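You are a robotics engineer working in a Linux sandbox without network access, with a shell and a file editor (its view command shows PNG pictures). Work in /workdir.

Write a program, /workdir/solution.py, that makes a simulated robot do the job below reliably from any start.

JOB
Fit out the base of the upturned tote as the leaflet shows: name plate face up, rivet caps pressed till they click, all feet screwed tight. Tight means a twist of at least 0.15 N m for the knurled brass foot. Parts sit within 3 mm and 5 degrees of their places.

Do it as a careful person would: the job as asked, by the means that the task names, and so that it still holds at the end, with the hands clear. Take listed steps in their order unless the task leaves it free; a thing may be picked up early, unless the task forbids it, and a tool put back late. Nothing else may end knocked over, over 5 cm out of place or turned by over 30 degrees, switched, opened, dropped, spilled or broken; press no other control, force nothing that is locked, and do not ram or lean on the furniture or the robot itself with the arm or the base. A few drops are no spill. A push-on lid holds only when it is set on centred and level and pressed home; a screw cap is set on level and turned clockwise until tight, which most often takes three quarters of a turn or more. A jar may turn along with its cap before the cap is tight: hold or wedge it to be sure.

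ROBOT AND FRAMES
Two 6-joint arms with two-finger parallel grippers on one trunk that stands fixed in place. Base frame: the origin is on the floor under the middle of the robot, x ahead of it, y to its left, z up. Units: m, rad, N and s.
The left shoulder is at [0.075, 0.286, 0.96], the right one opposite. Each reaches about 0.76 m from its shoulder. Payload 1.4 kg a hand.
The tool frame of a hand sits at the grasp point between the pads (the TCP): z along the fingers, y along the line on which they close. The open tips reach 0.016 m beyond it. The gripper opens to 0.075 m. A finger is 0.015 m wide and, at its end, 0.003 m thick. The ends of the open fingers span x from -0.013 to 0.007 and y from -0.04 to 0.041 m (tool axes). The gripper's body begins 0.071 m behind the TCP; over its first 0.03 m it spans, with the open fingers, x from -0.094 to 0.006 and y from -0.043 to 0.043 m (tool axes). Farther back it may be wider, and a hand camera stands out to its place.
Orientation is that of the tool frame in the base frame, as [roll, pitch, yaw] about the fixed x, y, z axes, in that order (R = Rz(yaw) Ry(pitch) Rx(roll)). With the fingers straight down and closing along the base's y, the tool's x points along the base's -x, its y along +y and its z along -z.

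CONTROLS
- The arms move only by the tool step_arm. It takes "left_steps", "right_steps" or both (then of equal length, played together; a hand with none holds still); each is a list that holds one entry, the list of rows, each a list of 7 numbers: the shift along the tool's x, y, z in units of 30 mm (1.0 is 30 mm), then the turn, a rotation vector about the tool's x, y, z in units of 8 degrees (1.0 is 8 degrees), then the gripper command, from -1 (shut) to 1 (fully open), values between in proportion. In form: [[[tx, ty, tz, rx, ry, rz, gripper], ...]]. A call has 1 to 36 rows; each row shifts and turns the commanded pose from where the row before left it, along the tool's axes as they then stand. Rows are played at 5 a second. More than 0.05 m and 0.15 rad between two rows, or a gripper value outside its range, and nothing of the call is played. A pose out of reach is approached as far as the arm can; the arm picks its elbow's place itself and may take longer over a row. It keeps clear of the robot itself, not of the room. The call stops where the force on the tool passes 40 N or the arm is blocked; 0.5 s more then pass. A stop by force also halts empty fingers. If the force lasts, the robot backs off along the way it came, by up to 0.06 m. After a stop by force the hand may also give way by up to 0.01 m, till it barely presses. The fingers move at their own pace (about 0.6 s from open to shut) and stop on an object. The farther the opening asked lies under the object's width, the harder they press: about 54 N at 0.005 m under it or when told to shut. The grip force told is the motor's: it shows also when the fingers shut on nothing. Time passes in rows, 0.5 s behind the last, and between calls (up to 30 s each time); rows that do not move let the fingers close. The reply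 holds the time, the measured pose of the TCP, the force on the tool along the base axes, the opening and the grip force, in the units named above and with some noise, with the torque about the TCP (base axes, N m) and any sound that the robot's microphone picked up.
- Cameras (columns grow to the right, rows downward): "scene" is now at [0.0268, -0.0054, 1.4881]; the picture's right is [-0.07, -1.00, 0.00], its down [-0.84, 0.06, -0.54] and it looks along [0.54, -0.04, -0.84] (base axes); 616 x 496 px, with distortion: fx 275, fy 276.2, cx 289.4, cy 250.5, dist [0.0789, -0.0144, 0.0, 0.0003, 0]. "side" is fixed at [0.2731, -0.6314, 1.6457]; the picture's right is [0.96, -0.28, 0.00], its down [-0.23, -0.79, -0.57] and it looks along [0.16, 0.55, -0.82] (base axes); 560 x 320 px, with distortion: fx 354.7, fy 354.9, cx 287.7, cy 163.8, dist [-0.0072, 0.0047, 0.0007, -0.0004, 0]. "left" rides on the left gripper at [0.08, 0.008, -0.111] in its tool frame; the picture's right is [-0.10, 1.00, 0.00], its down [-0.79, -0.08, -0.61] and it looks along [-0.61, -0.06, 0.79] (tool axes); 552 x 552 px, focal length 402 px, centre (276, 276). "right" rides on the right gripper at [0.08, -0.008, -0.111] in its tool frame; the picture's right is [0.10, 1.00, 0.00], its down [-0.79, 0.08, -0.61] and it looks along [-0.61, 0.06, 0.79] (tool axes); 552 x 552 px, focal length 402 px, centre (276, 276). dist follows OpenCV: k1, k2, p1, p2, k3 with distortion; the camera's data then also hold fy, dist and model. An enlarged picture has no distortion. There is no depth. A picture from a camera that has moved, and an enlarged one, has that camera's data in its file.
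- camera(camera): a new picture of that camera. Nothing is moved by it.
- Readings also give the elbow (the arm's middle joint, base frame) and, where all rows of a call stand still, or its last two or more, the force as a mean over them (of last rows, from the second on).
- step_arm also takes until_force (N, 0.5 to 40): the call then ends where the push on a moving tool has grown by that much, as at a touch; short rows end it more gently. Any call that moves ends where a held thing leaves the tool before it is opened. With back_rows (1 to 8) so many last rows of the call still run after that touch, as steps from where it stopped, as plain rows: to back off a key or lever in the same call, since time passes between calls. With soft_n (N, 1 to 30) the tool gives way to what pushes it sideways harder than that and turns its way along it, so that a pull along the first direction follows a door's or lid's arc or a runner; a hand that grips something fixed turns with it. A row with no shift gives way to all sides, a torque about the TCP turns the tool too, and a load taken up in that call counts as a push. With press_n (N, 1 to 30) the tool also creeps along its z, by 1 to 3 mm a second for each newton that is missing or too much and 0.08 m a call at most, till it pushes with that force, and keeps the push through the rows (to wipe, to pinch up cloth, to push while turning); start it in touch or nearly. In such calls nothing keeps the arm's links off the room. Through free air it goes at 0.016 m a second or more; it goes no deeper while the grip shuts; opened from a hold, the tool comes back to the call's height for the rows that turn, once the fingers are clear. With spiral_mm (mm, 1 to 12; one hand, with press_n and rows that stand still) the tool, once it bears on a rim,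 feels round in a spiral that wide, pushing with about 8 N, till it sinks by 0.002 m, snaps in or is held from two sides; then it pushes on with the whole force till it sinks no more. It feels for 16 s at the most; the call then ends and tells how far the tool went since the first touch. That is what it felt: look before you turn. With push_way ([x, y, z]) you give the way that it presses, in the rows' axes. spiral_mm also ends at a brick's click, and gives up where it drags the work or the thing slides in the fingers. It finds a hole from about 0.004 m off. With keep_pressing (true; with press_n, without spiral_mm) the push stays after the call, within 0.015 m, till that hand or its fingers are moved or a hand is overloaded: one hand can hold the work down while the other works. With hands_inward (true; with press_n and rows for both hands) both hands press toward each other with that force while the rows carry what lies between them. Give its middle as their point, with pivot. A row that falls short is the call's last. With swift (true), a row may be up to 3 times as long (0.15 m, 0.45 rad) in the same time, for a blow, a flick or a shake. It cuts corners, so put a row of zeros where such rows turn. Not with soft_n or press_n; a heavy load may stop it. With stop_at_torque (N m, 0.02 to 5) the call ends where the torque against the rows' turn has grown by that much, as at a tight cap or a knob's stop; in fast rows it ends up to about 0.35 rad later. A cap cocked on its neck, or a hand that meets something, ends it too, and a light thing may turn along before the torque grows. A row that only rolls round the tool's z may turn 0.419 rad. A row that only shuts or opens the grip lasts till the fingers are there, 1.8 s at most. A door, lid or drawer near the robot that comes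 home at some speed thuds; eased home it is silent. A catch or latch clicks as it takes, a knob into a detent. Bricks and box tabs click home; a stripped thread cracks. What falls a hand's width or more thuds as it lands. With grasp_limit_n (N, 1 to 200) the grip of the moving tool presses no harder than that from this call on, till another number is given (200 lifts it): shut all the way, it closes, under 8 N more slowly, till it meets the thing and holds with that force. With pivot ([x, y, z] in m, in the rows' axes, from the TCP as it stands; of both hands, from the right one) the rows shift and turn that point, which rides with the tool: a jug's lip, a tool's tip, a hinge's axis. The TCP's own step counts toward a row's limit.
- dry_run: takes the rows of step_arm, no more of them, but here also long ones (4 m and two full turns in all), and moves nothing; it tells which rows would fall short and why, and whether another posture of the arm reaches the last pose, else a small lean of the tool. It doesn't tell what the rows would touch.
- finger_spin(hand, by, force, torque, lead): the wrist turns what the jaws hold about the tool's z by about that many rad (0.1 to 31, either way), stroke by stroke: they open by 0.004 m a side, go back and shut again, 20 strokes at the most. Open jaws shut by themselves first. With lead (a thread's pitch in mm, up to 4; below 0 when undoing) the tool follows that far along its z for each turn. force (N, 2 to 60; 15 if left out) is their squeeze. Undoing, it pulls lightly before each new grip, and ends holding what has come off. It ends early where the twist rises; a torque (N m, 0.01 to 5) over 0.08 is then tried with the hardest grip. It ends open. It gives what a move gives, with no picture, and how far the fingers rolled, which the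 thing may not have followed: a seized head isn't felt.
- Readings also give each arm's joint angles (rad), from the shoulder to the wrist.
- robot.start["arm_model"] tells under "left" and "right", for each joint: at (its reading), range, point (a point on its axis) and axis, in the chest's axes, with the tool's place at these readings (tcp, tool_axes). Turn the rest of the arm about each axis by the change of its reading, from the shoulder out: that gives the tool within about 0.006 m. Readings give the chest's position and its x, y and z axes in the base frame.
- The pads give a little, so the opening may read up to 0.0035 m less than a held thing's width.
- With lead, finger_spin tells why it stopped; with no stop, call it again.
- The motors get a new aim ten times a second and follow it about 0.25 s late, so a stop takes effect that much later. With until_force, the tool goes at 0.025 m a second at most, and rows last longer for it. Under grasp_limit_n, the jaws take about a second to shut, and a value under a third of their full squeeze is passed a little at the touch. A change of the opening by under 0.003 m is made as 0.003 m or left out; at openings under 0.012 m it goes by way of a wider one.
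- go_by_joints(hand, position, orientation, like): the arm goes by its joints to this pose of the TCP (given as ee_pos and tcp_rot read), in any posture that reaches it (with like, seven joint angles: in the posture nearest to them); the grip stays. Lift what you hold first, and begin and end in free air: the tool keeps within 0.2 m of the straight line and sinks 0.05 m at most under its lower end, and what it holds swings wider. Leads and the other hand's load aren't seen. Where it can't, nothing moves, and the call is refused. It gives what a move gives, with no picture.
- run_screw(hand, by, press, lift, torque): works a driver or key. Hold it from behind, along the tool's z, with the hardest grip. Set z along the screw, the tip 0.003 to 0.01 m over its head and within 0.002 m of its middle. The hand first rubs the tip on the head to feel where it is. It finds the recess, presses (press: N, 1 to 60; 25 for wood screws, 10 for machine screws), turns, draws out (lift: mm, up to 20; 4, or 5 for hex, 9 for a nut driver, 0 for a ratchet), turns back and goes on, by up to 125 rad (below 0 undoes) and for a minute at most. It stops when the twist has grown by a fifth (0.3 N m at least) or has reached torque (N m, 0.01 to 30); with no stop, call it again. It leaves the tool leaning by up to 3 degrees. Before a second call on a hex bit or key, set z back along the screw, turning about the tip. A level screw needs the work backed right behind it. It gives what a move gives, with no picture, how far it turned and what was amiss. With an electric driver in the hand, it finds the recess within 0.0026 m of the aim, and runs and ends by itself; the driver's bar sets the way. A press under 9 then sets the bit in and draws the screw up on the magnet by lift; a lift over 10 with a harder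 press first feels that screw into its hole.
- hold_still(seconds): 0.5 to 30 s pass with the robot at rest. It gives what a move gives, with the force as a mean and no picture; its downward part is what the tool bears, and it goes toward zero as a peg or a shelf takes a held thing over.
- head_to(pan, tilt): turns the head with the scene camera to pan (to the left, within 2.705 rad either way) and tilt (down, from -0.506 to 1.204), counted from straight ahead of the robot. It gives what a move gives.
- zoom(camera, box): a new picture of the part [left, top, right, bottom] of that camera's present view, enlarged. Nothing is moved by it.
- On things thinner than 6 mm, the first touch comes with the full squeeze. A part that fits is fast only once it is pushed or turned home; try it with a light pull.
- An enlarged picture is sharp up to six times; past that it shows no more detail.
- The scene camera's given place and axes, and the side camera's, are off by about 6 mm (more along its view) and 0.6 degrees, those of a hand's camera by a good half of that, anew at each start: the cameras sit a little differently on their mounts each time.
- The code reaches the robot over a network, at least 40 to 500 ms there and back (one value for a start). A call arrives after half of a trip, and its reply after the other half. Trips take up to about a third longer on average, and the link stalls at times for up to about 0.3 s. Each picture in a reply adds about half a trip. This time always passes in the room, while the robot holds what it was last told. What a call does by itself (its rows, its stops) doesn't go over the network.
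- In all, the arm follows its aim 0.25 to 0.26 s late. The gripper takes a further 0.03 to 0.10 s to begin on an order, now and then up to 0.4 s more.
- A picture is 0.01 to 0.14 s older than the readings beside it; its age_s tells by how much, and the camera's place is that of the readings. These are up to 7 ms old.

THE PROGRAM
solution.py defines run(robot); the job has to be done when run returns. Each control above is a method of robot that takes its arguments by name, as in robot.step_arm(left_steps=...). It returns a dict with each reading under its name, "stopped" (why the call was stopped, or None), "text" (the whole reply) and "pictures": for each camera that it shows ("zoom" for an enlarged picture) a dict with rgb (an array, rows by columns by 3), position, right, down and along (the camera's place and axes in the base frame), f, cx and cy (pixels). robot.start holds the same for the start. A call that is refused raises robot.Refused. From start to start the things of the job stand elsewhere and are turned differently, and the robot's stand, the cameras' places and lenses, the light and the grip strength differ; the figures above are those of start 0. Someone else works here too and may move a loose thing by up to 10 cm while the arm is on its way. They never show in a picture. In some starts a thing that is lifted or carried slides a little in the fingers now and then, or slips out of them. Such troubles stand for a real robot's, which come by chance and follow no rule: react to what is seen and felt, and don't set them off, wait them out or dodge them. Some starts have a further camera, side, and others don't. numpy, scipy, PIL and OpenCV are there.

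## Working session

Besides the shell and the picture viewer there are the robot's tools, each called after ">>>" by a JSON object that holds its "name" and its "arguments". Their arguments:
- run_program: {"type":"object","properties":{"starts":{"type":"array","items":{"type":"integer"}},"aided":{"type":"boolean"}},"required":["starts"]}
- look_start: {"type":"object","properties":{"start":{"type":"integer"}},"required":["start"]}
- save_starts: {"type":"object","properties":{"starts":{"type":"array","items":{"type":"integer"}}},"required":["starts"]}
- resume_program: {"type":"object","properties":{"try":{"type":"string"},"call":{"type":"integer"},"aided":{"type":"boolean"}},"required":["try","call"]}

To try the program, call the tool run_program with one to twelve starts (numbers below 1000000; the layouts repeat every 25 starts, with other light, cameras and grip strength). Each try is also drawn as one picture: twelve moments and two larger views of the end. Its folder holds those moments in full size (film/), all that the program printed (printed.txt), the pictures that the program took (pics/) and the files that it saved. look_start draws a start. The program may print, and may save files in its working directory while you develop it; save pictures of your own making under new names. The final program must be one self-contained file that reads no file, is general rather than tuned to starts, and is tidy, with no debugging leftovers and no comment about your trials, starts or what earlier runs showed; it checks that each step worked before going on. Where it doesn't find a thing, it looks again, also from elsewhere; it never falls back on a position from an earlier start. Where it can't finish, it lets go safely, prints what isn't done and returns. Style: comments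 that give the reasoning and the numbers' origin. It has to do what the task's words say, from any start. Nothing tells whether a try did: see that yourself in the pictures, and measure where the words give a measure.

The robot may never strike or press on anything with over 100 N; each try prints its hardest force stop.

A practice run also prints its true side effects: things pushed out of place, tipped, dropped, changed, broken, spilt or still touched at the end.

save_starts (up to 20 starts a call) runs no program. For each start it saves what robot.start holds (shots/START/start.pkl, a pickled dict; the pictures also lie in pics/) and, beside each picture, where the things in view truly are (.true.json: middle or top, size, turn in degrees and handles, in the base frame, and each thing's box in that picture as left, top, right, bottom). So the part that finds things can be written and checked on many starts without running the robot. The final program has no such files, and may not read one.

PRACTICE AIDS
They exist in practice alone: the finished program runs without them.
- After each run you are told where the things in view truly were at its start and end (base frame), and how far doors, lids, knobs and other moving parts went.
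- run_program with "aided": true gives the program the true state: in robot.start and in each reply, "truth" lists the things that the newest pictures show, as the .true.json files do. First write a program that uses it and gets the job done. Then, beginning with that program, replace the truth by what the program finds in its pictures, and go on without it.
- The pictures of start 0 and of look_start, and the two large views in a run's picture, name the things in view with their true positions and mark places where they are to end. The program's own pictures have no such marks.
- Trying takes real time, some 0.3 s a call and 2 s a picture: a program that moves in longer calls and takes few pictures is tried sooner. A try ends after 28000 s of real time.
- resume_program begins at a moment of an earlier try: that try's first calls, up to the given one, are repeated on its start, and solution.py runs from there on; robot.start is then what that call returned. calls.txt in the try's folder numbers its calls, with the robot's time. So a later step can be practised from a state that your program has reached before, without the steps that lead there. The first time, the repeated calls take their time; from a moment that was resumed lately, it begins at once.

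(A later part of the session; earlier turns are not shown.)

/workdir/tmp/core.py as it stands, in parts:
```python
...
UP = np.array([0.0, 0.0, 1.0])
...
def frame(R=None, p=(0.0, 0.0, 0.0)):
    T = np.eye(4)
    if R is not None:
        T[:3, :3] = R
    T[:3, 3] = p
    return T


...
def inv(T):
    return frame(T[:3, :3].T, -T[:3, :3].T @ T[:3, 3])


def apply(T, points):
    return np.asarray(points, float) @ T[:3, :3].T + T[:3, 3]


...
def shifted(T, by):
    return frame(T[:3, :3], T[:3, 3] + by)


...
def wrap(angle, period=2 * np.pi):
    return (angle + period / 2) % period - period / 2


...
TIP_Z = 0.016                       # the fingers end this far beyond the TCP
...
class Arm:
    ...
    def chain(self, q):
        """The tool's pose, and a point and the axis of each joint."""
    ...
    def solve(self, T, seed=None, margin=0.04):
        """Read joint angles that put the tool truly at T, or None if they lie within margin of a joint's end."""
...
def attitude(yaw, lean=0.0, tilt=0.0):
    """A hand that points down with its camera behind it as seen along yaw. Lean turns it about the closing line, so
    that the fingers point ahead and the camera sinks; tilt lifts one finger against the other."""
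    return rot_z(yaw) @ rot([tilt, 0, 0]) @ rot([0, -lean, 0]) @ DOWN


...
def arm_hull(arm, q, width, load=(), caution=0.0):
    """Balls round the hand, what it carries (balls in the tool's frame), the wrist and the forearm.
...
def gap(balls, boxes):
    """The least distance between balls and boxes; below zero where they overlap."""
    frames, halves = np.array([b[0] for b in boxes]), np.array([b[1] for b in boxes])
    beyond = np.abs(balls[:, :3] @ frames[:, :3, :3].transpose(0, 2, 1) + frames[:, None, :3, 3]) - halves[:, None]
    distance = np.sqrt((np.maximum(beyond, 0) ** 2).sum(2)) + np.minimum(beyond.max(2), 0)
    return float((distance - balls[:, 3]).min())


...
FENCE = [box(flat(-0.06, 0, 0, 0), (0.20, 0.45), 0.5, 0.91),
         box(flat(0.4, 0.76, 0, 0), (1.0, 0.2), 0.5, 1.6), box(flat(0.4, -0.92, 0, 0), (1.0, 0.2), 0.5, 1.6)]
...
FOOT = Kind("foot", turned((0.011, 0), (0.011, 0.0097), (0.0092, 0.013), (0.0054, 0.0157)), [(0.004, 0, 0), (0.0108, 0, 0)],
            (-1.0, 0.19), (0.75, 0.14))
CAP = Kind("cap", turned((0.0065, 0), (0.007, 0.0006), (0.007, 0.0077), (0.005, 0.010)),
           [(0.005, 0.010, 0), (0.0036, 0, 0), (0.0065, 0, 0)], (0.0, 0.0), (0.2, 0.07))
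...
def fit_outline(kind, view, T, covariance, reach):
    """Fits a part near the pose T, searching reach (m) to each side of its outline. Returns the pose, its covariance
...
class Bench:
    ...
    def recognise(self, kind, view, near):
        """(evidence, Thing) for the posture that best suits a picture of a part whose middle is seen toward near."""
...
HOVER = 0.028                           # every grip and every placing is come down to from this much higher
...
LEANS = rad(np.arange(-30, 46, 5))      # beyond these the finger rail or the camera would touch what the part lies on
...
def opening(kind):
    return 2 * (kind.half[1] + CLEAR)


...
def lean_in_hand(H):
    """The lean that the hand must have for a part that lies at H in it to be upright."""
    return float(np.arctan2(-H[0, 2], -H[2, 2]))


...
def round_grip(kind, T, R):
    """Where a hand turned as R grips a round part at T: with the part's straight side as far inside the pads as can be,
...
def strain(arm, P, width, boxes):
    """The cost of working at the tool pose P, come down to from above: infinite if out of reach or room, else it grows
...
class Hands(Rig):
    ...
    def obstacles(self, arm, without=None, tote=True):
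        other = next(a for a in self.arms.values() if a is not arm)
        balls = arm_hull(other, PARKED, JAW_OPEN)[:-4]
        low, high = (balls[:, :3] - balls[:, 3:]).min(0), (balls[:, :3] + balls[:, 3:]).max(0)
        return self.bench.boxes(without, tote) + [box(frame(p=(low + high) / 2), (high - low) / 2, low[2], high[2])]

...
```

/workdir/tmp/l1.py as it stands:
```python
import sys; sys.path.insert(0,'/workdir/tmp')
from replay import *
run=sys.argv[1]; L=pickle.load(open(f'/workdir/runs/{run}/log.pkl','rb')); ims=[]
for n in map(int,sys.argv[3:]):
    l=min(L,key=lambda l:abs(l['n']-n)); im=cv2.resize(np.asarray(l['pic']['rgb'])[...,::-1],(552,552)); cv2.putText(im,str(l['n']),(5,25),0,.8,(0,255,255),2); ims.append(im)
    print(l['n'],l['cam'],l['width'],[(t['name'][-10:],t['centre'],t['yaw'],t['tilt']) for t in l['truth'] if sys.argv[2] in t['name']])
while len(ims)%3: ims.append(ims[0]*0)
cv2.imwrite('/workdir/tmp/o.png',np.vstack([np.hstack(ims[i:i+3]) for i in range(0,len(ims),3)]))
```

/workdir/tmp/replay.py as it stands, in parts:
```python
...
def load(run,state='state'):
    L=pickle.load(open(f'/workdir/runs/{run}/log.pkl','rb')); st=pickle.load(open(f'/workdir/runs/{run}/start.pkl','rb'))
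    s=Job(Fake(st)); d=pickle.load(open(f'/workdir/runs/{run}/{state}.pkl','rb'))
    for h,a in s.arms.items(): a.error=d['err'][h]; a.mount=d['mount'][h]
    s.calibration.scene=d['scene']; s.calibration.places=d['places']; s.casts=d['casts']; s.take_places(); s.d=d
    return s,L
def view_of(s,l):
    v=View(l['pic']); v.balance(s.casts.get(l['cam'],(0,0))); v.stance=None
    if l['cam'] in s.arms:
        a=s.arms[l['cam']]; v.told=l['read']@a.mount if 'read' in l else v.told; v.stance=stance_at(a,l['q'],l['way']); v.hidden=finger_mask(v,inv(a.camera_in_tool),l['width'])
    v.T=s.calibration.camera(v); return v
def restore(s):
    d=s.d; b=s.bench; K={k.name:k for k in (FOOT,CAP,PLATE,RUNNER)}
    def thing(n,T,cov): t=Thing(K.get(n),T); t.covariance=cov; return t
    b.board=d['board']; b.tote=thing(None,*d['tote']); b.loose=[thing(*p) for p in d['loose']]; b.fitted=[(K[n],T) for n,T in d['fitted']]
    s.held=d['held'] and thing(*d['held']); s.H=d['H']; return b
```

```bash
cd /workdir && python3 tmp/l1.py 039_start4 foot 1072 1091 1110 1126 1141 1155 1176 1192 1198 | cut -c1-400; awk '$1>=321 && $1<=466' runs/039_start10/printed.txt | grep -E "spot|going" | cut -c1-200;  awk '$1>=595 && $1<=832' runs/039_start10/printed.txt | grep -E "turn|seated" | sed 's/: the torque grew.*measured one//' | cut -c1-140 | paste - - | cut -c1-170
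```

```text
1072 right 0.0319 [('brass foot', [0.452, -0.206, 0.887], 16.0, 0), ('brass foot', [0.355, 0.08, 0.759], -127.0, 116), ('brass foot', [0.456, -0.036, 0.887], 149.0, 0), ('brass foot', [0.382, -0.035, 0.887], 66.0, 0)]
1091 left 0.0749 [('brass foot', [0.452, -0.206, 0.887], 16.0, 0), ('brass foot', [0.355, 0.08, 0.759], -127.0, 116), ('brass foot', [0.456, -0.036, 0.887], 149.0, 0), ('brass foot', [0.382, -0.035, 0.887], 66.0, 0)]
1110 left 0.0319 [('brass foot', [0.452, -0.206, 0.887], 16.0, 0), ('brass foot', [0.318, 0.079, 0.759], -149.0, 90), ('brass foot', [0.456, -0.036, 0.887], 149.0, 0), ('brass foot', [0.382, -0.035, 0.887], 66.0, 0)]
1126 left 0.0319 [('brass foot', [0.452, -0.206, 0.887], 16.0, 0), ('brass foot', [0.317, 0.08, 0.759], -149.0, 90), ('brass foot', [0.456, -0.036, 0.887], 149.0, 0), ('brass foot', [0.382, -0.035, 0.887], 66.0, 0)]
1141 left 0.0319 [('brass foot', [0.452, -0.206, 0.887], 16.0, 0), ('brass foot', [0.318, 0.081, 0.759], -149.0, 90), ('brass foot', [0.456, -0.036, 0.887], 149.0, 0), ('brass foot', [0.382, -0.035, 0.887], 66.0, 0)]
1155 left 0.0319 [('brass foot', [0.452, -0.206, 0.887], 16.0, 0), ('brass foot', [0.326, 0.063, 0.757], 174.0, 180), ('brass foot', [0.456, -0.036, 0.887], 149.0, 0), ('brass foot', [0.382, -0.035, 0.887], 66.0, 0)]
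1176 left 0.0323 [('brass foot', [0.452, -0.206, 0.887], 16.0, 0), ('brass foot', [0.307, 0.078, 0.759], -24.0, 116), ('brass foot', [0.456, -0.036, 0.887], 149.0, 0), ('brass foot', [0.382, -0.035, 0.887], 66.0, 0)]
1192 left 0.0319 [('brass foot', [0.452, -0.206, 0.887], 16.0, 0), ('brass foot', [0.309, 0.092, 0.757], 29.0, 0), ('brass foot', [0.456, -0.036, 0.887], 149.0, 0), ('brass foot', [0.382, -0.035, 0.887], 66.0, 0)]
1198 right 0.0323 [('brass foot', [0.452, -0.206, 0.887], 16.0, 0), ('brass foot', [0.309, 0.092, 0.757], 29.0, 0), ('brass foot', [0.456, -0.036, 0.887], 149.0, 0), ('brass foot', [0.382, -0.035, 0.887], 66.0, 0)]
330 spot cap 0.93 [0.0, -1.2, 0.0] 180
377 spot cap 1.23 [-0.7, -3.0, 0.0] 180
420 spot cap 1.06 [-0.6, -1.7, 0.0] 180
436 going on 4.96 False 156
447 spot cap 1.16 [-6.3, 4.1, -2.4] 97
457 going on 2.48 False 62
466 spot cap 1.58 [-2.7, 1.6, -4.4] 0
595 seated foot True [-85.7, 37.4, 8.9] 1.2	598 seated foot True [-85.5, 37.0, 10.4] 0.6
602 turn 0.0 149 None [-40.0, -180.0, 60.0] [0.4, -1.0, 5.1] 0.0202 31.8	606 seated foot True [-85.2, 37.0, 10.1] 0.7
614 turn 0.41 150 None [60.0, -160.0, 90.0] [-2.7, 3.5, 3.5] 0.0203 28.1	618 seated foot True [-85.4, 37.0, 9.4] 0.9
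626 turn 0.83 150 None [-40.0, -10.0, 110.0] [-4.7, 3.7, 3.3] 0.0202 32.2	630 seated foot True [-85.3, 37.0, 9.5] 0.7
638 turn 1.25 150 None [-50.0, -120.0, 100.0] [1.6, -1.7, 3.3] 0.0202 30.2	642 seated foot True [-85.2, 36.9, 9.0] 0.8
648 turn 1.66 149 None [40.0, 30.0, 90.0] [2.6, -2.3, 5.3] 0.0202 32.7	652 seated foot True [-85.4, 37.1, 8.6] 0.5
657 turn 2.08 150 None [20.0, -180.0, 80.0] [1.3, -0.7, 5.1] 0.0202 28.4	661 seated foot True [-85.4, 37.0, 8.0] 0.4
666 turn 2.49 149 None [30.0, 0.0, 100.0] [4.2, -4.1, 7.2] 0.0202 27.9	670 seated foot True [-85.3, 37.1, 7.8] 0.3
676 turn 2.91 150 None [30.0, -80.0, 70.0] [2.9, -2.2, 6.0] 0.0202 28.1	680 seated foot True [-85.4, 37.1, 7.5] 0.4
688 turn 3.32 150 None [50.0, 110.0, -50.0] [4.9, -2.8, 7.2] 0.0202 28.4	692 seated foot True [-85.3, 37.1, 7.2] 0.5
696 turn 3.74 149 None [-50.0, 10.0, 270.0] [2.5, -1.4, 5.4] 0.0202 28.7	700 seated foot True [-85.5, 37.1, 6.6] 0.4
708 turn 4.15 7 stopped in row 3 (left hand) [40.0, 40.0, -120.0] [0.0, -0.8, 0.3] 0.0202 29.3	711 seated foot True [-85.5, 37.3, 6.4] 0.9
719 turn 4.2 9 stopped in row 4 (left hand) [-90.0, -10.0, -120.0] [0.9, 0.0, -0.8] 0.0202 27.9	722 seated foot True [-85.4, 37.2, 6.7] 1.1
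727 turn 4.25 10 stopped in row 3 (left hand) [-40.0, 10.0, -40.0] [-0.7, 0.7, 0.3] 0.0202 28.4	730 seated foot True [-85.3, 37.1, 6.8] 0.6
734 turn 4.29 10 stopped in row 3 (left hand) [-40.0, 10.0, -70.0] [-0.3, -0.9, 0.3] 0.0202 30.4	737 seated foot True [-85.3, 37.2, 6.6] 0.3
745 turn 4.34 10 stopped in row 3 (left hand) [-70.0, 70.0, -90.0] [0.0, 0.7, -0.9] 0.0202 30.8	748 seated foot True [-85.4, 37.1, 6.8] 0.6
752 turn 4.39 11 stopped in row 3 (left hand) [-20.0, 10.0, -90.0] [1.5, -0.8, 1.3] 0.0202 32.2	755 seated foot True [-85.5, 37.2, 6.6] 1.0
758 turn 4.44 9 stopped in row 3 (left hand) [-70.0, 10.0, -110.0] [-0.1, -0.9, -0.1] 0.0202 30.5	761 seated foot True [-85.4, 37.1, 6.7] 0.5
769 turn 4.49 10 stopped in row 3 (left hand) [-60.0, -30.0, -120.0] [2.9, -2.2, 1.2] 0.0202 30.0	772 seated foot True [-85.5, 37.2, 6.7] 1.3
779 turn 4.53 10 stopped in row 3 (left hand) [40.0, 60.0, -70.0] [0.7, 0.2, -0.3] 0.0202 27.6	782 seated foot True [-85.4, 37.2, 6.7] 1.6
790 turn 4.58 11 stopped in row 3 (left hand) [-90.0, 40.0, -60.0] [0.2, 0.8, -1.5] 0.0202 28.1	793 seated foot True [-85.4, 37.2, 6.7] 0.6
796 turn 4.63 10 stopped in row 3 (left hand) [-80.0, -20.0, -100.0] [-3.7, 3.6, -0.4] 0.0202 28.1	799 seated foot True [-85.5, 37.2, 6.5] 1.2
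803 turn 4.68 10 stopped in row 3 (left hand) [40.0, 10.0, -150.0] [0.3, -0.7, -0.7] 0.0202 28.1	806 seated foot True [-85.4, 37.1, 6.6] 1.1
809 turn 4.72 10 stopped in row 3 (left hand) [-20.0, -10.0, -60.0] [-0.1, 0.0, -0.1] 0.0202 27.7	812 seated foot True [-85.4, 37.3, 6.5] 0.6
819 turn 4.77 8 stopped in row 3 (left hand) [-90.0, 10.0, -130.0] [1.7, -0.1, -0.3] 0.0202 29.6	822 seated foot True [-85.4, 37.3, 6.6] 0.8
828 turn 4.82 10 stopped in row 3 (left hand) [110.0, 30.0, 0.0] [0.3, 0.4, 0.5] 0.0202 27.8	831 seated foot True [-85.5, 37.2, 6.5] 0.5
```

View /workdir/tmp/o.png

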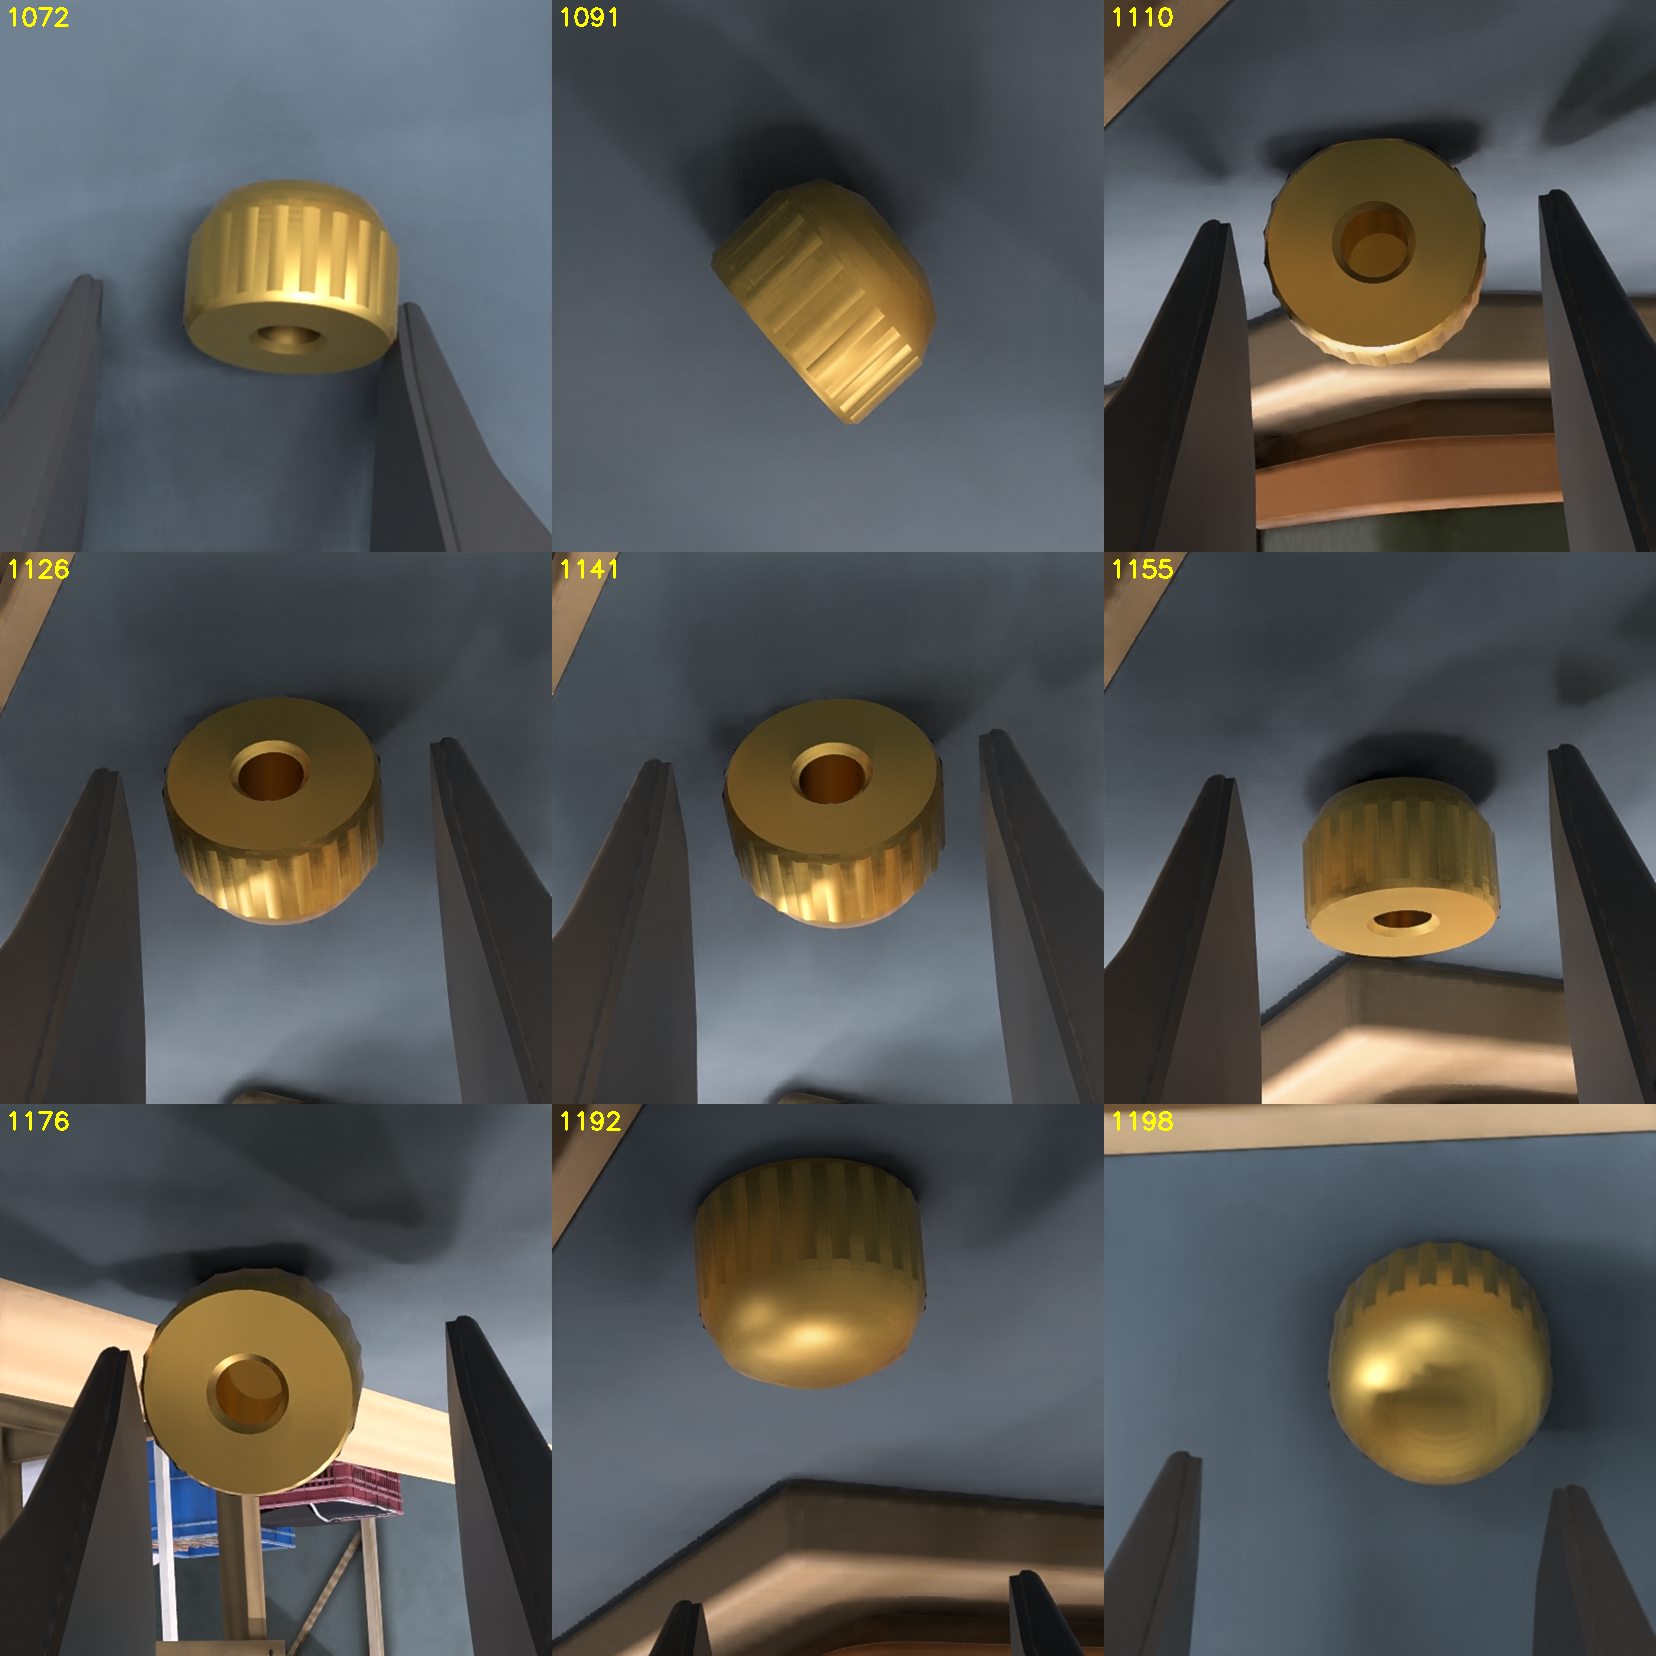

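```bash
cd /workdir && cat > tmp/ta1.py <<'E'
import sys; sys.path.insert(0,'tmp')
from replay import *
s,L=load('039_start4','foot2'); b=restore(s)
for n in (1110,1126):
    l=min(L,key=lambda l:abs(l['n']-n)); v=view_of(s,l); arm=s.arms['left']
    now=v.T@inv(arm.camera_in_tool)
    b.loose=[]
    t=[t for t in l['truth'] if 'foot' in t['name'] and t['centre'][2]<.8][0]
    near=s.d['off']@frame(p=t['centre'])
    sc,part=b.recognise(FOOT,v,near); boxes=s.obstacles(arm,part)
    facing=np.arctan2(-now[0,1],now[1,1]); yaw=facing+wrap(np.arctan2(part.T[1,2],part.T[0,2])-facing,np.pi)
    print(n,sc,part.T[:3,3],np.degrees([part.tilt,facing,yaw]),l['q'])
    for lean in LEANS:
        P=round_grip(FOOT,part.T,attitude(yaw,lean)); q=arm.solve(P,margin=.06)
        g=None
        if q is not None:
            balls=arm_hull(arm,q,opening(FOOT),caution=.06)+(0,0,.0015,0); g=[gap(balls,[x]) for x in boxes]; g=(round(min(g)*1000,1),int(np.argmin(g)),arm.solve(shifted(P,HOVER*UP),q) is not None)
        print(round(np.degrees(lean)),round(np.degrees(lean_in_hand(inv(P)@part.T))),q,g,strain(arm,P,opening(FOOT),boxes))
print(arm.limits)
E
python3 tmp/ta1.py; python3 - <<'E'
import pickle
L=pickle.load(open('/workdir/runs/039_start10/log.pkl','rb'))
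print([(l['n'],l['cam'],l['width']) for l in L if 325<l['n']<436])
E
sed -n '330,350p' runs/039_start10/calls.txt | cut -c1-200
```

```text
1110 1.4678329512395163 [0.308 0.08  0.76 ] [ 89.095 -60.062 -60.506] [ 0.585  0.342  2.686 -0.658  1.225 -0.307]
-30 59 [ 0.796  1.182  1.048  1.402  1.648 -0.194] (-69.9, 7, True) inf
-25 64 [ 0.79   1.075  1.208  1.263  1.633 -0.209] (-61.3, 7, True) inf
-20 69 [ 0.783  0.979  1.35   1.131  1.616 -0.224] (-52.4, 7, True) inf
-15 74 [ 0.775  0.888  1.482  1.003  1.597 -0.238] (-41.9, 20, True) inf
-10 79 [ 0.766  0.802  1.608  0.877  1.577 -0.252] (-28.3, 7, True) inf
-5 84 [ 0.756  0.722  1.727  0.753  1.555 -0.265] (-15.8, 7, True) inf
0 89 [ 0.744  0.647  1.842  0.629  1.531 -0.277] (-9.8, 7, True) inf
5 94 [ 0.732  0.578  1.952  0.505  1.506 -0.288] (-2.6, 7, True) inf
10 99 [ 0.718  0.515  2.056  0.38   1.478 -0.298] (3.4, 7, True) 0.4
15 104 [ 0.704  0.458  2.158  0.253  1.448 -0.307] (6.1, 4, True) 0.0
20 109 [ 0.687  0.408  2.256  0.122  1.416 -0.314] (5.7, 4, True) 0.0
25 114 [ 0.67   0.368  2.351 -0.014  1.381 -0.32 ] (5.3, 4, True) 0.0
30 119 [ 0.651  0.337  2.442 -0.156  1.344 -0.323] (5.0, 4, True) 0.0
35 124 [ 0.63   0.32   2.53  -0.307  1.305 -0.324] (4.7, 4, True) 0.0
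40 129 [ 0.609  0.32   2.612 -0.47   1.264 -0.322] (4.6, 4, True) 0.0
45 134 [ 0.585  0.34   2.689 -0.647  1.221 -0.316] (4.4, 4, True) 0.0
1126 1.4150241677176625 [0.307 0.079 0.76 ] [ 91.744 -60.21  -60.608] [ 0.705  0.445  2.162  0.257  1.45  -0.3  ]
-30 62 [ 0.8    1.183  1.047  1.403  1.648 -0.193] (-70.9, 7, True) inf
-25 67 [ 0.793  1.076  1.207  1.263  1.632 -0.208] (-61.5, 7, True) inf
-20 72 [ 0.786  0.978  1.35   1.131  1.615 -0.222] (-53.0, 20, True) inf
-15 77 [ 0.778  0.888  1.482  1.003  1.597 -0.236] (-41.8, 20, True) inf
-10 82 [ 0.769  0.803  1.607  0.878  1.577 -0.25 ] (-29.1, 7, True) inf
-5 87 [ 0.759  0.722  1.727  0.753  1.555 -0.263] (-16.3, 7, True) inf
0 92 [ 0.748  0.647  1.842  0.629  1.531 -0.275] (-10.0, 7, True) inf
5 97 [ 0.736  0.578  1.951  0.505  1.506 -0.286] (-3.8, 7, True) inf
10 102 [ 0.722  0.515  2.055  0.38   1.478 -0.296] (2.6, 7, True) 0.4
15 107 [ 0.708  0.458  2.157  0.253  1.448 -0.305] (6.1, 4, True) 0.0
20 112 [ 0.692  0.409  2.255  0.122  1.416 -0.312] (5.7, 4, True) 0.0
25 117 [ 0.674  0.368  2.35  -0.014  1.382 -0.318] (5.4, 4, True) 0.0
30 122 [ 0.655  0.337  2.442 -0.156  1.346 -0.321] (5.1, 4, True) 0.0
35 127 [ 0.635  0.32   2.529 -0.307  1.307 -0.322] (4.8, 4, True) 0.0
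40 132 [ 0.613  0.32   2.612 -0.47   1.266 -0.319] (4.6, 4, True) 0.0
45 137 [ 0.59   0.34   2.689 -0.648  1.223 -0.313] (4.5, 4, True) 0.0
[[-2.583 -1.536  0.45  -1.536  0.035 -2.059]
 [ 3.019  2.059  3.054  1.536  3.107  2.059]]
[(330, 'right', 0.0241), (336, 'right', 0.0241), (342, 'right', 0.0241), (354, 'scene', None), (355, 'scene', None), (359, 'left', 0.075), (360, 'left', 0.075), (364, 'scene', None), (365, 'scene', None), (366, 'scene', None), (369, 'right', 0.075), (377, 'right', 0.023), (383, 'right', 0.023), (389, 'right', 0.023), (401, 'scene', None), (402, 'scene', None), (406, 'left', 0.075), (407, 'left', 0.075), (411, 'scene', None), (412, 'scene', None), (413, 'scene', None), (416, 'right', 0.0749), (420, 'right', 0.0229), (422, 'right', 0.0229), (428, 'right', 0.0227)]
330 692.6 s zoom
331 693.8 s step_arm
332 694.6 s step_arm
333 695.5 s step_arm
334 696.3 s step_arm
335 697.1 s step_arm
336 697.2 s zoom
337 698.1 s step_arm
338 699.0 s step_arm
339 699.8 s step_arm
340 700.6 s step_arm
341 701.5 s step_arm
342 701.6 s zoom
343 702.5 s step_arm
344 703.3 s step_arm
345 704.1 s step_arm
346 705.0 s step_arm
347 705.8 s step_arm
348 707.4 s step_arm
349 708.6 s step_arm
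350 709.9 s step_arm
```

```bash
cd /workdir && python3 tmp/l1.py 039_start10 cap 330 336 342 383 389 428 | cut -c1-300; cat > tmp/cg1.py <<'E'
import sys; sys.path.insert(0,'tmp')
from replay import *
s,L=load('039_start10','cap0'); b=restore(s)
part=[p for p in b.loose if p.kind is CAP][0]
for n in (330,336,342,377,383,389,420,422,428):
    l=min(L,key=lambda l:abs(l['n']-n)); v=view_of(s,l); arm=s.arms['right']
    now=v.T@inv(arm.camera_in_tool)
    T,cov,sh=fit_outline(CAP,v,part.T,np.diag([.003]*3+[.02]*3)**2,.004)
    print(n,'tip',apply(now,(0,0,TIP_Z))*1000,'q',l['q'],'cap (free)',T[:3,3]*1000,round(sh,2),'in tool',apply(inv(now)@T,(0,0,CAP.band/2))*1000,'lean',np.degrees(lean_in_hand(inv(now)@np.eye(4))).round())
E
python3 tmp/cg1.py
```

```text
330 right 0.0241 [('rivet cap', [0.203, -0.222, 0.745], 79.0, 180), ('rivet cap', [0.361, -0.043, 0.883], -132.0, 0)]
336 right 0.0241 [('rivet cap', [0.203, -0.222, 0.745], 79.0, 180), ('rivet cap', [0.361, -0.043, 0.883], -132.0, 0)]
342 right 0.0241 [('rivet cap', [0.203, -0.222, 0.745], 79.0, 180), ('rivet cap', [0.361, -0.043, 0.883], -132.0, 0)]
383 right 0.023 [('rivet cap', [0.203, -0.222, 0.745], 79.0, 180), ('rivet cap', [0.361, -0.043, 0.883], -132.0, 0)]
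389 right 0.023 [('rivet cap', [0.203, -0.222, 0.745], 79.0, 180), ('rivet cap', [0.361, -0.043, 0.883], -132.0, 0)]
428 right 0.0227 [('rivet cap', [0.203, -0.222, 0.745], 79.0, 180), ('rivet cap', [0.361, -0.043, 0.883], -132.0, 0)]
330 tip [ 202.817 -223.394  787.948] q [-0.26   0.04   2.808  0.428  1.126  1.257] cap (free) [ 202.653 -224.514  749.688] 0.96 in tool [-18.589   0.086  53.8  ] lean -25.0
336 tip [ 202.716 -223.394  787.849] q [-0.26   0.04   2.808  0.428  1.126  1.257] cap (free) [ 202.697 -224.553  749.759] 0.96 in tool [-18.554   0.232  53.628] lean -25.0
342 tip [ 202.486 -223.275  787.856] q [-0.26   0.04   2.808  0.428  1.126  1.257] cap (free) [ 202.526 -224.434  749.768] 0.96 in tool [-18.589   0.363  53.607] lean -25.0
377 tip [ 205.485 -230.492  789.024] q [ 0.834  0.325  2.388  0.756  1.709 -0.737] cap (free) [ 202.006 -226.764  752.382] 0.97 in tool [-17.432  -0.047  52.898] lean -20.0
383 tip [ 205.485 -230.492  789.024] q [ 0.834  0.325  2.388  0.756  1.709 -0.737] cap (free) [ 201.997 -226.806  752.288] 0.97 in tool [-17.419  -0.055  53.002] lean -20.0
389 tip [ 205.074 -230.408  788.548] q [ 0.84   0.33   2.388  0.754  1.712 -0.73 ] cap (free) [ 201.934 -226.609  751.68 ] 0.97 in tool [-17.741  -0.246  52.974] lean -20.0
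420 tip [ 202.593 -222.892  772.678] q [0.024 0.405 2.428 0.648 1.264 0.642] cap (free) [ 201.729 -224.987  750.513] 0.95 in tool [-11.415  -2.27   39.378] lean -25.0
422 tip [ 200.729 -223.658  757.938] q [0.017 0.461 2.44  0.583 1.265 0.635] cap (free) [ 201.683 -225.185  750.891] 0.95 in tool [-6.037 -0.613 25.216] lean -25.0
428 tip [ 199.715 -224.041  746.143] q [0.012 0.517 2.44  0.536 1.26  0.628] cap (free) [ 202.552 -224.858  750.552] 0.98 in tool [-2.139  1.145 14.374] lean -25.0
```

View /workdir/tmp/o.png

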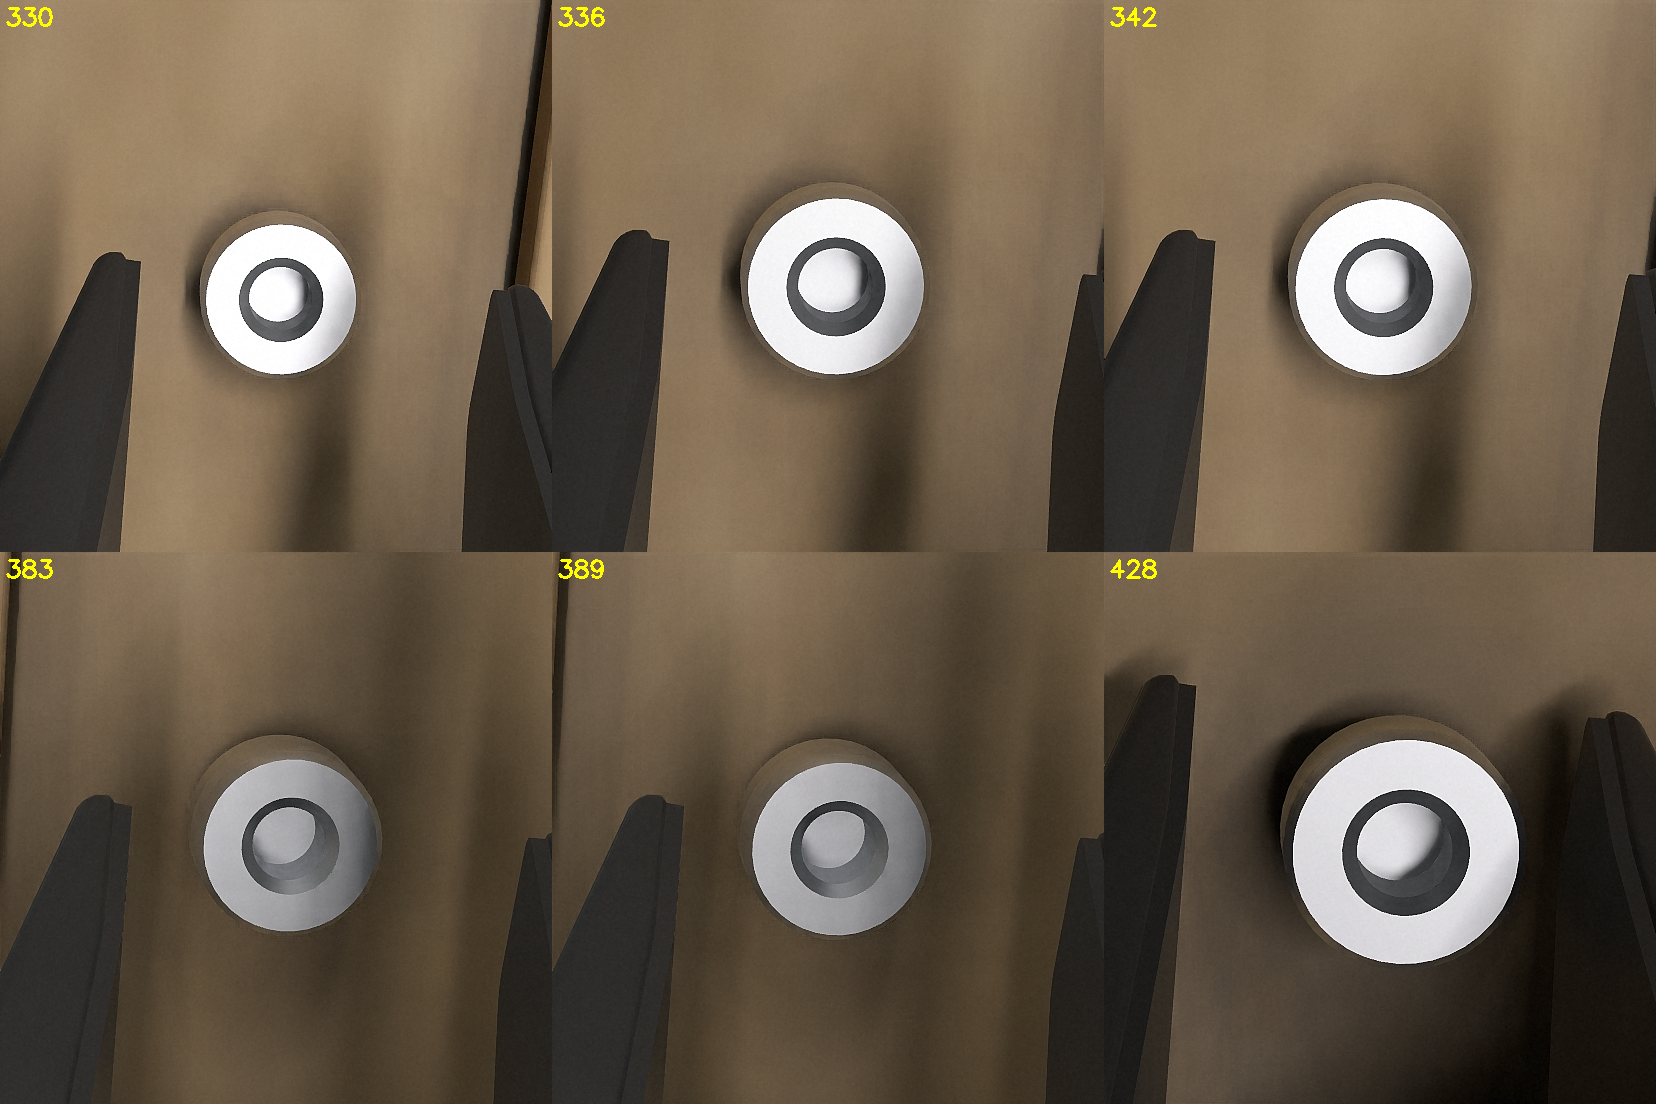

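```bash
cd /workdir && cat > tmp/cg2.py <<'E'
import sys; sys.path.insert(0,'tmp')
from replay import *
s,L=load('039_start10','cap0'); b=restore(s)
for n in (330,377,389,420,422,428):
    l=min(L,key=lambda l:abs(l['n']-n)); arm=s.arms['right']
    H=arm_hull(arm,l['q'],0.024)
    g=np.array([gap(h[None],FENCE[:1]) for h in H]); i=g.argmin()
    tool,J,_=arm.chain(l['q'])
    print(n,round(g.min()*1000,1),i-len(H),H[i],'read joints',J[3:].round(3).tolist(),'tcp',tool[:3,3])
E
python3 tmp/cg2.py; ls runs/039_start10 | head -50 | tr '\n' ' '; grep -n -i -E "short|clear of|itself" -r runs/0*/printed.txt | cut -c1-260 | head
```

```text
330 12.6 -188 [ 0.153 -0.338  0.814  0.   ] read joints [[0.214, -0.341, 1.007], [0.242, -0.348, 0.928], [0.204, -0.322, 0.902]] tcp [ 0.202 -0.224  0.804]
377 20.9 -38 [ 0.161 -0.117  0.828  0.   ] read joints [[0.235, -0.107, 1.012], [0.244, -0.097, 0.93], [0.215, -0.136, 0.909]] tcp [ 0.202 -0.221  0.801]
389 20.2 -38 [ 0.16  -0.116  0.826  0.   ] read joints [[0.234, -0.105, 1.011], [0.243, -0.096, 0.928], [0.214, -0.135, 0.908]] tcp [ 0.202 -0.22   0.8  ]
420 25.3 -10 [ 0.186 -0.209  0.925  0.023] read joints [[0.316, -0.294, 0.988], [0.328, -0.293, 0.905], [0.28, -0.284, 0.886]] tcp [ 0.206 -0.221  0.788]
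422 21.5 -10 [ 0.184 -0.21   0.91   0.023] read joints [[0.314, -0.295, 0.973], [0.327, -0.295, 0.89], [0.278, -0.285, 0.872]] tcp [ 0.204 -0.222  0.773]
428 21.4 -10 [ 0.184 -0.211  0.899  0.023] read joints [[0.315, -0.297, 0.96], [0.326, -0.297, 0.877], [0.277, -0.286, 0.859]] tcp [ 0.203 -0.223  0.761]
0276_set_plate.jpg 0277_done_plate.jpg 0307_set_cap.jpg 0321_done_cap.jpg 0498_set_cap.jpg 0513_done_cap.jpg 0541_set_runner.jpg 0542_done_runner.jpg 0565_set_runner.jpg 0566_done_runner.jpg 0594_set_foot.jpg 0832_done_foot.jpg 0860_set_foot.jpg 0958_done_foot.jpg 1001_set_foot.jpg 1097_done_foot.jpg 1185_set_foot.jpg 1288_done_foot.jpg calls.txt cap0.pkl cap1.pkl film film.png foot0.pkl foot1.pkl foot2.pkl foot3.pkl found.pkl log.pkl pics plate0.pkl printed.txt runner0.pkl runner1.pkl solution.py start.pkl state.pkl runs/003_start0/printed.txt:89:right hand would fall short: row 1 (row 1: joint 4 at its end (1 is at the shoulder); short by 0.26 m and 0.0 rad; no clear posture reaches the last pose from here) dict_keys(['stopped', 'text', 'right hand would fall short', 'tr
runs/004_start5/printed.txt:8: 24.7 [0.4886, -0.1409, 0.9153] [-3.138, 0.045, -2.791] F [9.2, 3.2, 1.9] T [-0.03, 0.08, -0.02] w 0.0751 0.0 ['right hand out of reach, approached as far as the arm can: row 1 (row 1: joint 4 at its end (1 is at the shoulder); sh
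runs/006_start10/printed.txt:1: 18.0 [0.1703, -0.2144, 0.9841] [3.068, 0.593, -2.789] F [-0.5, 1.6, 0.6] T [0.04, -0.01, -0.04] w 0.075 0.0 ["right hand out of reach, approached as far as the arm can: row 9 (row 9: the arm would meet the robot's body; short by
runs/006_start10/printed.txt:2: 19.0 [0.1706, -0.2148, 0.9835] [3.07, 0.59, -2.789] F [-0.1, 0.2, 1.6] T [0.01, -0.01, -0.05] w 0.075 0.0 ["right hand out of reach, approached as far as the arm can: row 1 (row 1: the arm would meet the robot's body; short by 0
runs/006_start6/printed.txt:1: 18.0 [0.1923, -0.2055, 0.9802] [3.07, 0.59, -2.803] F [-0.5, 1.0, 1.0] T [0.04, -0.03, -0.04] w 0.0751 0.0 ["right hand out of reach, approached as far as the arm can: row 9 (row 9: the arm would meet the robot's body; short by 0
runs/031_start1/printed.txt:21:23 push (-14, 0, 0) 198.4 [ 0.4378 -0.1698  0.8917] z [-0.011 -0.001 -1.   ] yaw 0.4 F [11.2  1.6  1.5] T [-0.06 -0.19 -0.01] w 0.0054 28.8 ['right hand out of reach, approached as far as the arm can: row 2 (row 2: joint 4 at its
runs/031_start1/printed.txt:23:25 push (-18, 0, 0) 199.8 [ 0.4376 -0.1699  0.8918] z [-0.008  0.    -1.   ] yaw 0.4 F [14.8  2.3  2. ] T [-0.06 -0.08  0.02] w 0.0054 28.8 ['right hand out of reach, approached as far as the arm can: row 1 (row 1: joint 4 at its
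runs/031_start1/printed.txt:25:27 push (-22, 0, 0) 201.2 [ 0.4373 -0.1698  0.8918] z [-0.001  0.003 -1.   ] yaw 0.3 F [15.5  1.7  1.6] T [-0.06  0.06  0.04] w 0.0054 29.1 ['right hand out of reach, approached as far as the arm can: row 1 (row 1: joint 4 at its
runs/036_start6/printed.txt:126:Fitting a foot: the way was cut short: stopped in row 4 (left hand): the held thing left the tool; the commanded pose is now the measured one.
runs/036_start7/printed.txt:98:Fitting a runner: the way was cut short: stopped in row 8 (left hand): the held thing left the tool; the commanded pose is now the measured one.
```

```bash
cd /workdir && sed -n 1,3p runs/006_start10/printed.txt | cut -c1-700; sed -n 21p runs/031_start1/printed.txt | cut -c1-600; cat >> tmp/cg2.py <<'E'
def d(P): return [round(1000*gap(np.r_[apply(P,(-0.044,0,z)),0][None],FENCE[:1])) for z in (-0.03,-0.06,-0.09,-0.12,-0.15,-0.18)]
for n in (330,377,389,420,422,428):
    l=min(L,key=lambda l:abs(l['n']-n)); print(n,d(l['read']))
for p,r in (([0.1703, -0.2144, 0.9841],[3.068, 0.593, -2.789]),([0.1923, -0.2055, 0.9802],[3.07, 0.59, -2.803])):
    print(d(frame(Rotation.from_euler('xyz',r).as_matrix(),p)))
import glob
best=[]
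for f in glob.glob('runs/03[0-9]*/log.pkl'):
    try:
        for l in pickle.load(open(f,'rb')):
            if l.get('read') is not None: best.append((min(d(l['read'])),d(l['read']),f[5:17],l['n']))
    except Exception as e: print(f,e)
for x in sorted(best)[:25]: print(x)
E
python3 tmp/cg2.py | tail -34
```

```text
 18.0 [0.1703, -0.2144, 0.9841] [3.068, 0.593, -2.789] F [-0.5, 1.6, 0.6] T [0.04, -0.01, -0.04] w 0.075 0.0 ["right hand out of reach, approached as far as the arm can: row 9 (row 9: the arm would meet the robot's body; short by 0.025 m and 0.052 rad)"]
 19.0 [0.1706, -0.2148, 0.9835] [3.07, 0.59, -2.789] F [-0.1, 0.2, 1.6] T [0.01, -0.01, -0.05] w 0.075 0.0 ["right hand out of reach, approached as far as the arm can: row 1 (row 1: the arm would meet the robot's body; short by 0.026 m and 0.07 rad)"]
23 push (-14, 0, 0) 198.4 [ 0.4378 -0.1698  0.8917] z [-0.011 -0.001 -1.   ] yaw 0.4 F [11.2  1.6  1.5] T [-0.06 -0.19 -0.01] w 0.0054 28.8 ['right hand out of reach, approached as far as the arm can: row 2 (row 2: joint 4 at its end (1 is at the shoulder); short by 0.003 m and 0.017 rad)']
428 21.4 -10 [ 0.184 -0.211  0.899  0.023] read joints [[0.315, -0.297, 0.96], [0.326, -0.297, 0.877], [0.277, -0.286, 0.859]] tcp [ 0.203 -0.223  0.761]
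330 [63, 63, 64, 64, 65, 73]
377 [64, 67, 71, 74, 79, 93]
389 [63, 67, 70, 73, 78, 91]
420 [107, 116, 126, 136, 145, 156]
422 [105, 115, 125, 134, 144, 154]
428 [104, 114, 124, 134, 143, 153]
[133, 152, 174, 198, 223, 248]
[139, 155, 174, 196, 219, 244]
(63, [63, 63, 63, 64, 64, 73], '039_start10/', 336)
(63, [63, 63, 63, 64, 64, 73], '039_start10/', 342)
(63, [63, 63, 64, 64, 65, 73], '039_start10/', 330)
(63, [63, 67, 70, 73, 78, 91], '039_start10/', 389)
(64, [64, 67, 71, 74, 79, 93], '039_start10/', 377)
(64, [64, 67, 71, 74, 79, 93], '039_start10/', 383)
(69, [140, 126, 112, 97, 83, 69], '039_start4/l', 1072)
(75, [104, 96, 88, 80, 75, 82], '039_start4/l', 1201)
(86, [124, 117, 109, 101, 94, 86], '039_start4/l', 1178)
(88, [125, 117, 109, 101, 93, 88], '039_start4/l', 1183)
(101, [101, 103, 111, 123, 138, 155], '039_start10/', 369)
(101, [101, 104, 111, 123, 138, 155], '039_start10/', 104)
(101, [192, 172, 153, 133, 114, 101], '036_start6/l', 1830)
(103, [103, 106, 113, 125, 140, 157], '039_start10/', 416)
(104, [104, 114, 124, 134, 143, 153], '039_start10/', 428)
(105, [105, 115, 125, 134, 144, 154], '039_start10/', 422)
(107, [107, 107, 108, 109, 111, 120], '039_start10/', 151)
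(107, [107, 108, 108, 109, 109, 115], '039_start10/', 153)
(107, [107, 108, 108, 109, 115, 127], '039_start10/', 161)
(107, [107, 116, 126, 136, 145, 156], '039_start10/', 420)
(108, [108, 108, 109, 110, 115, 128], '039_start10/', 149)
(108, [210, 190, 169, 148, 128, 108], '039_start10/', 447)
(109, [116, 114, 112, 110, 109, 114], '036_start6/l', 488)
(112, [116, 115, 113, 112, 116, 127], '036_start6/l', 497)
(112, [117, 115, 114, 112, 113, 121], '036_start6/l', 485)
```

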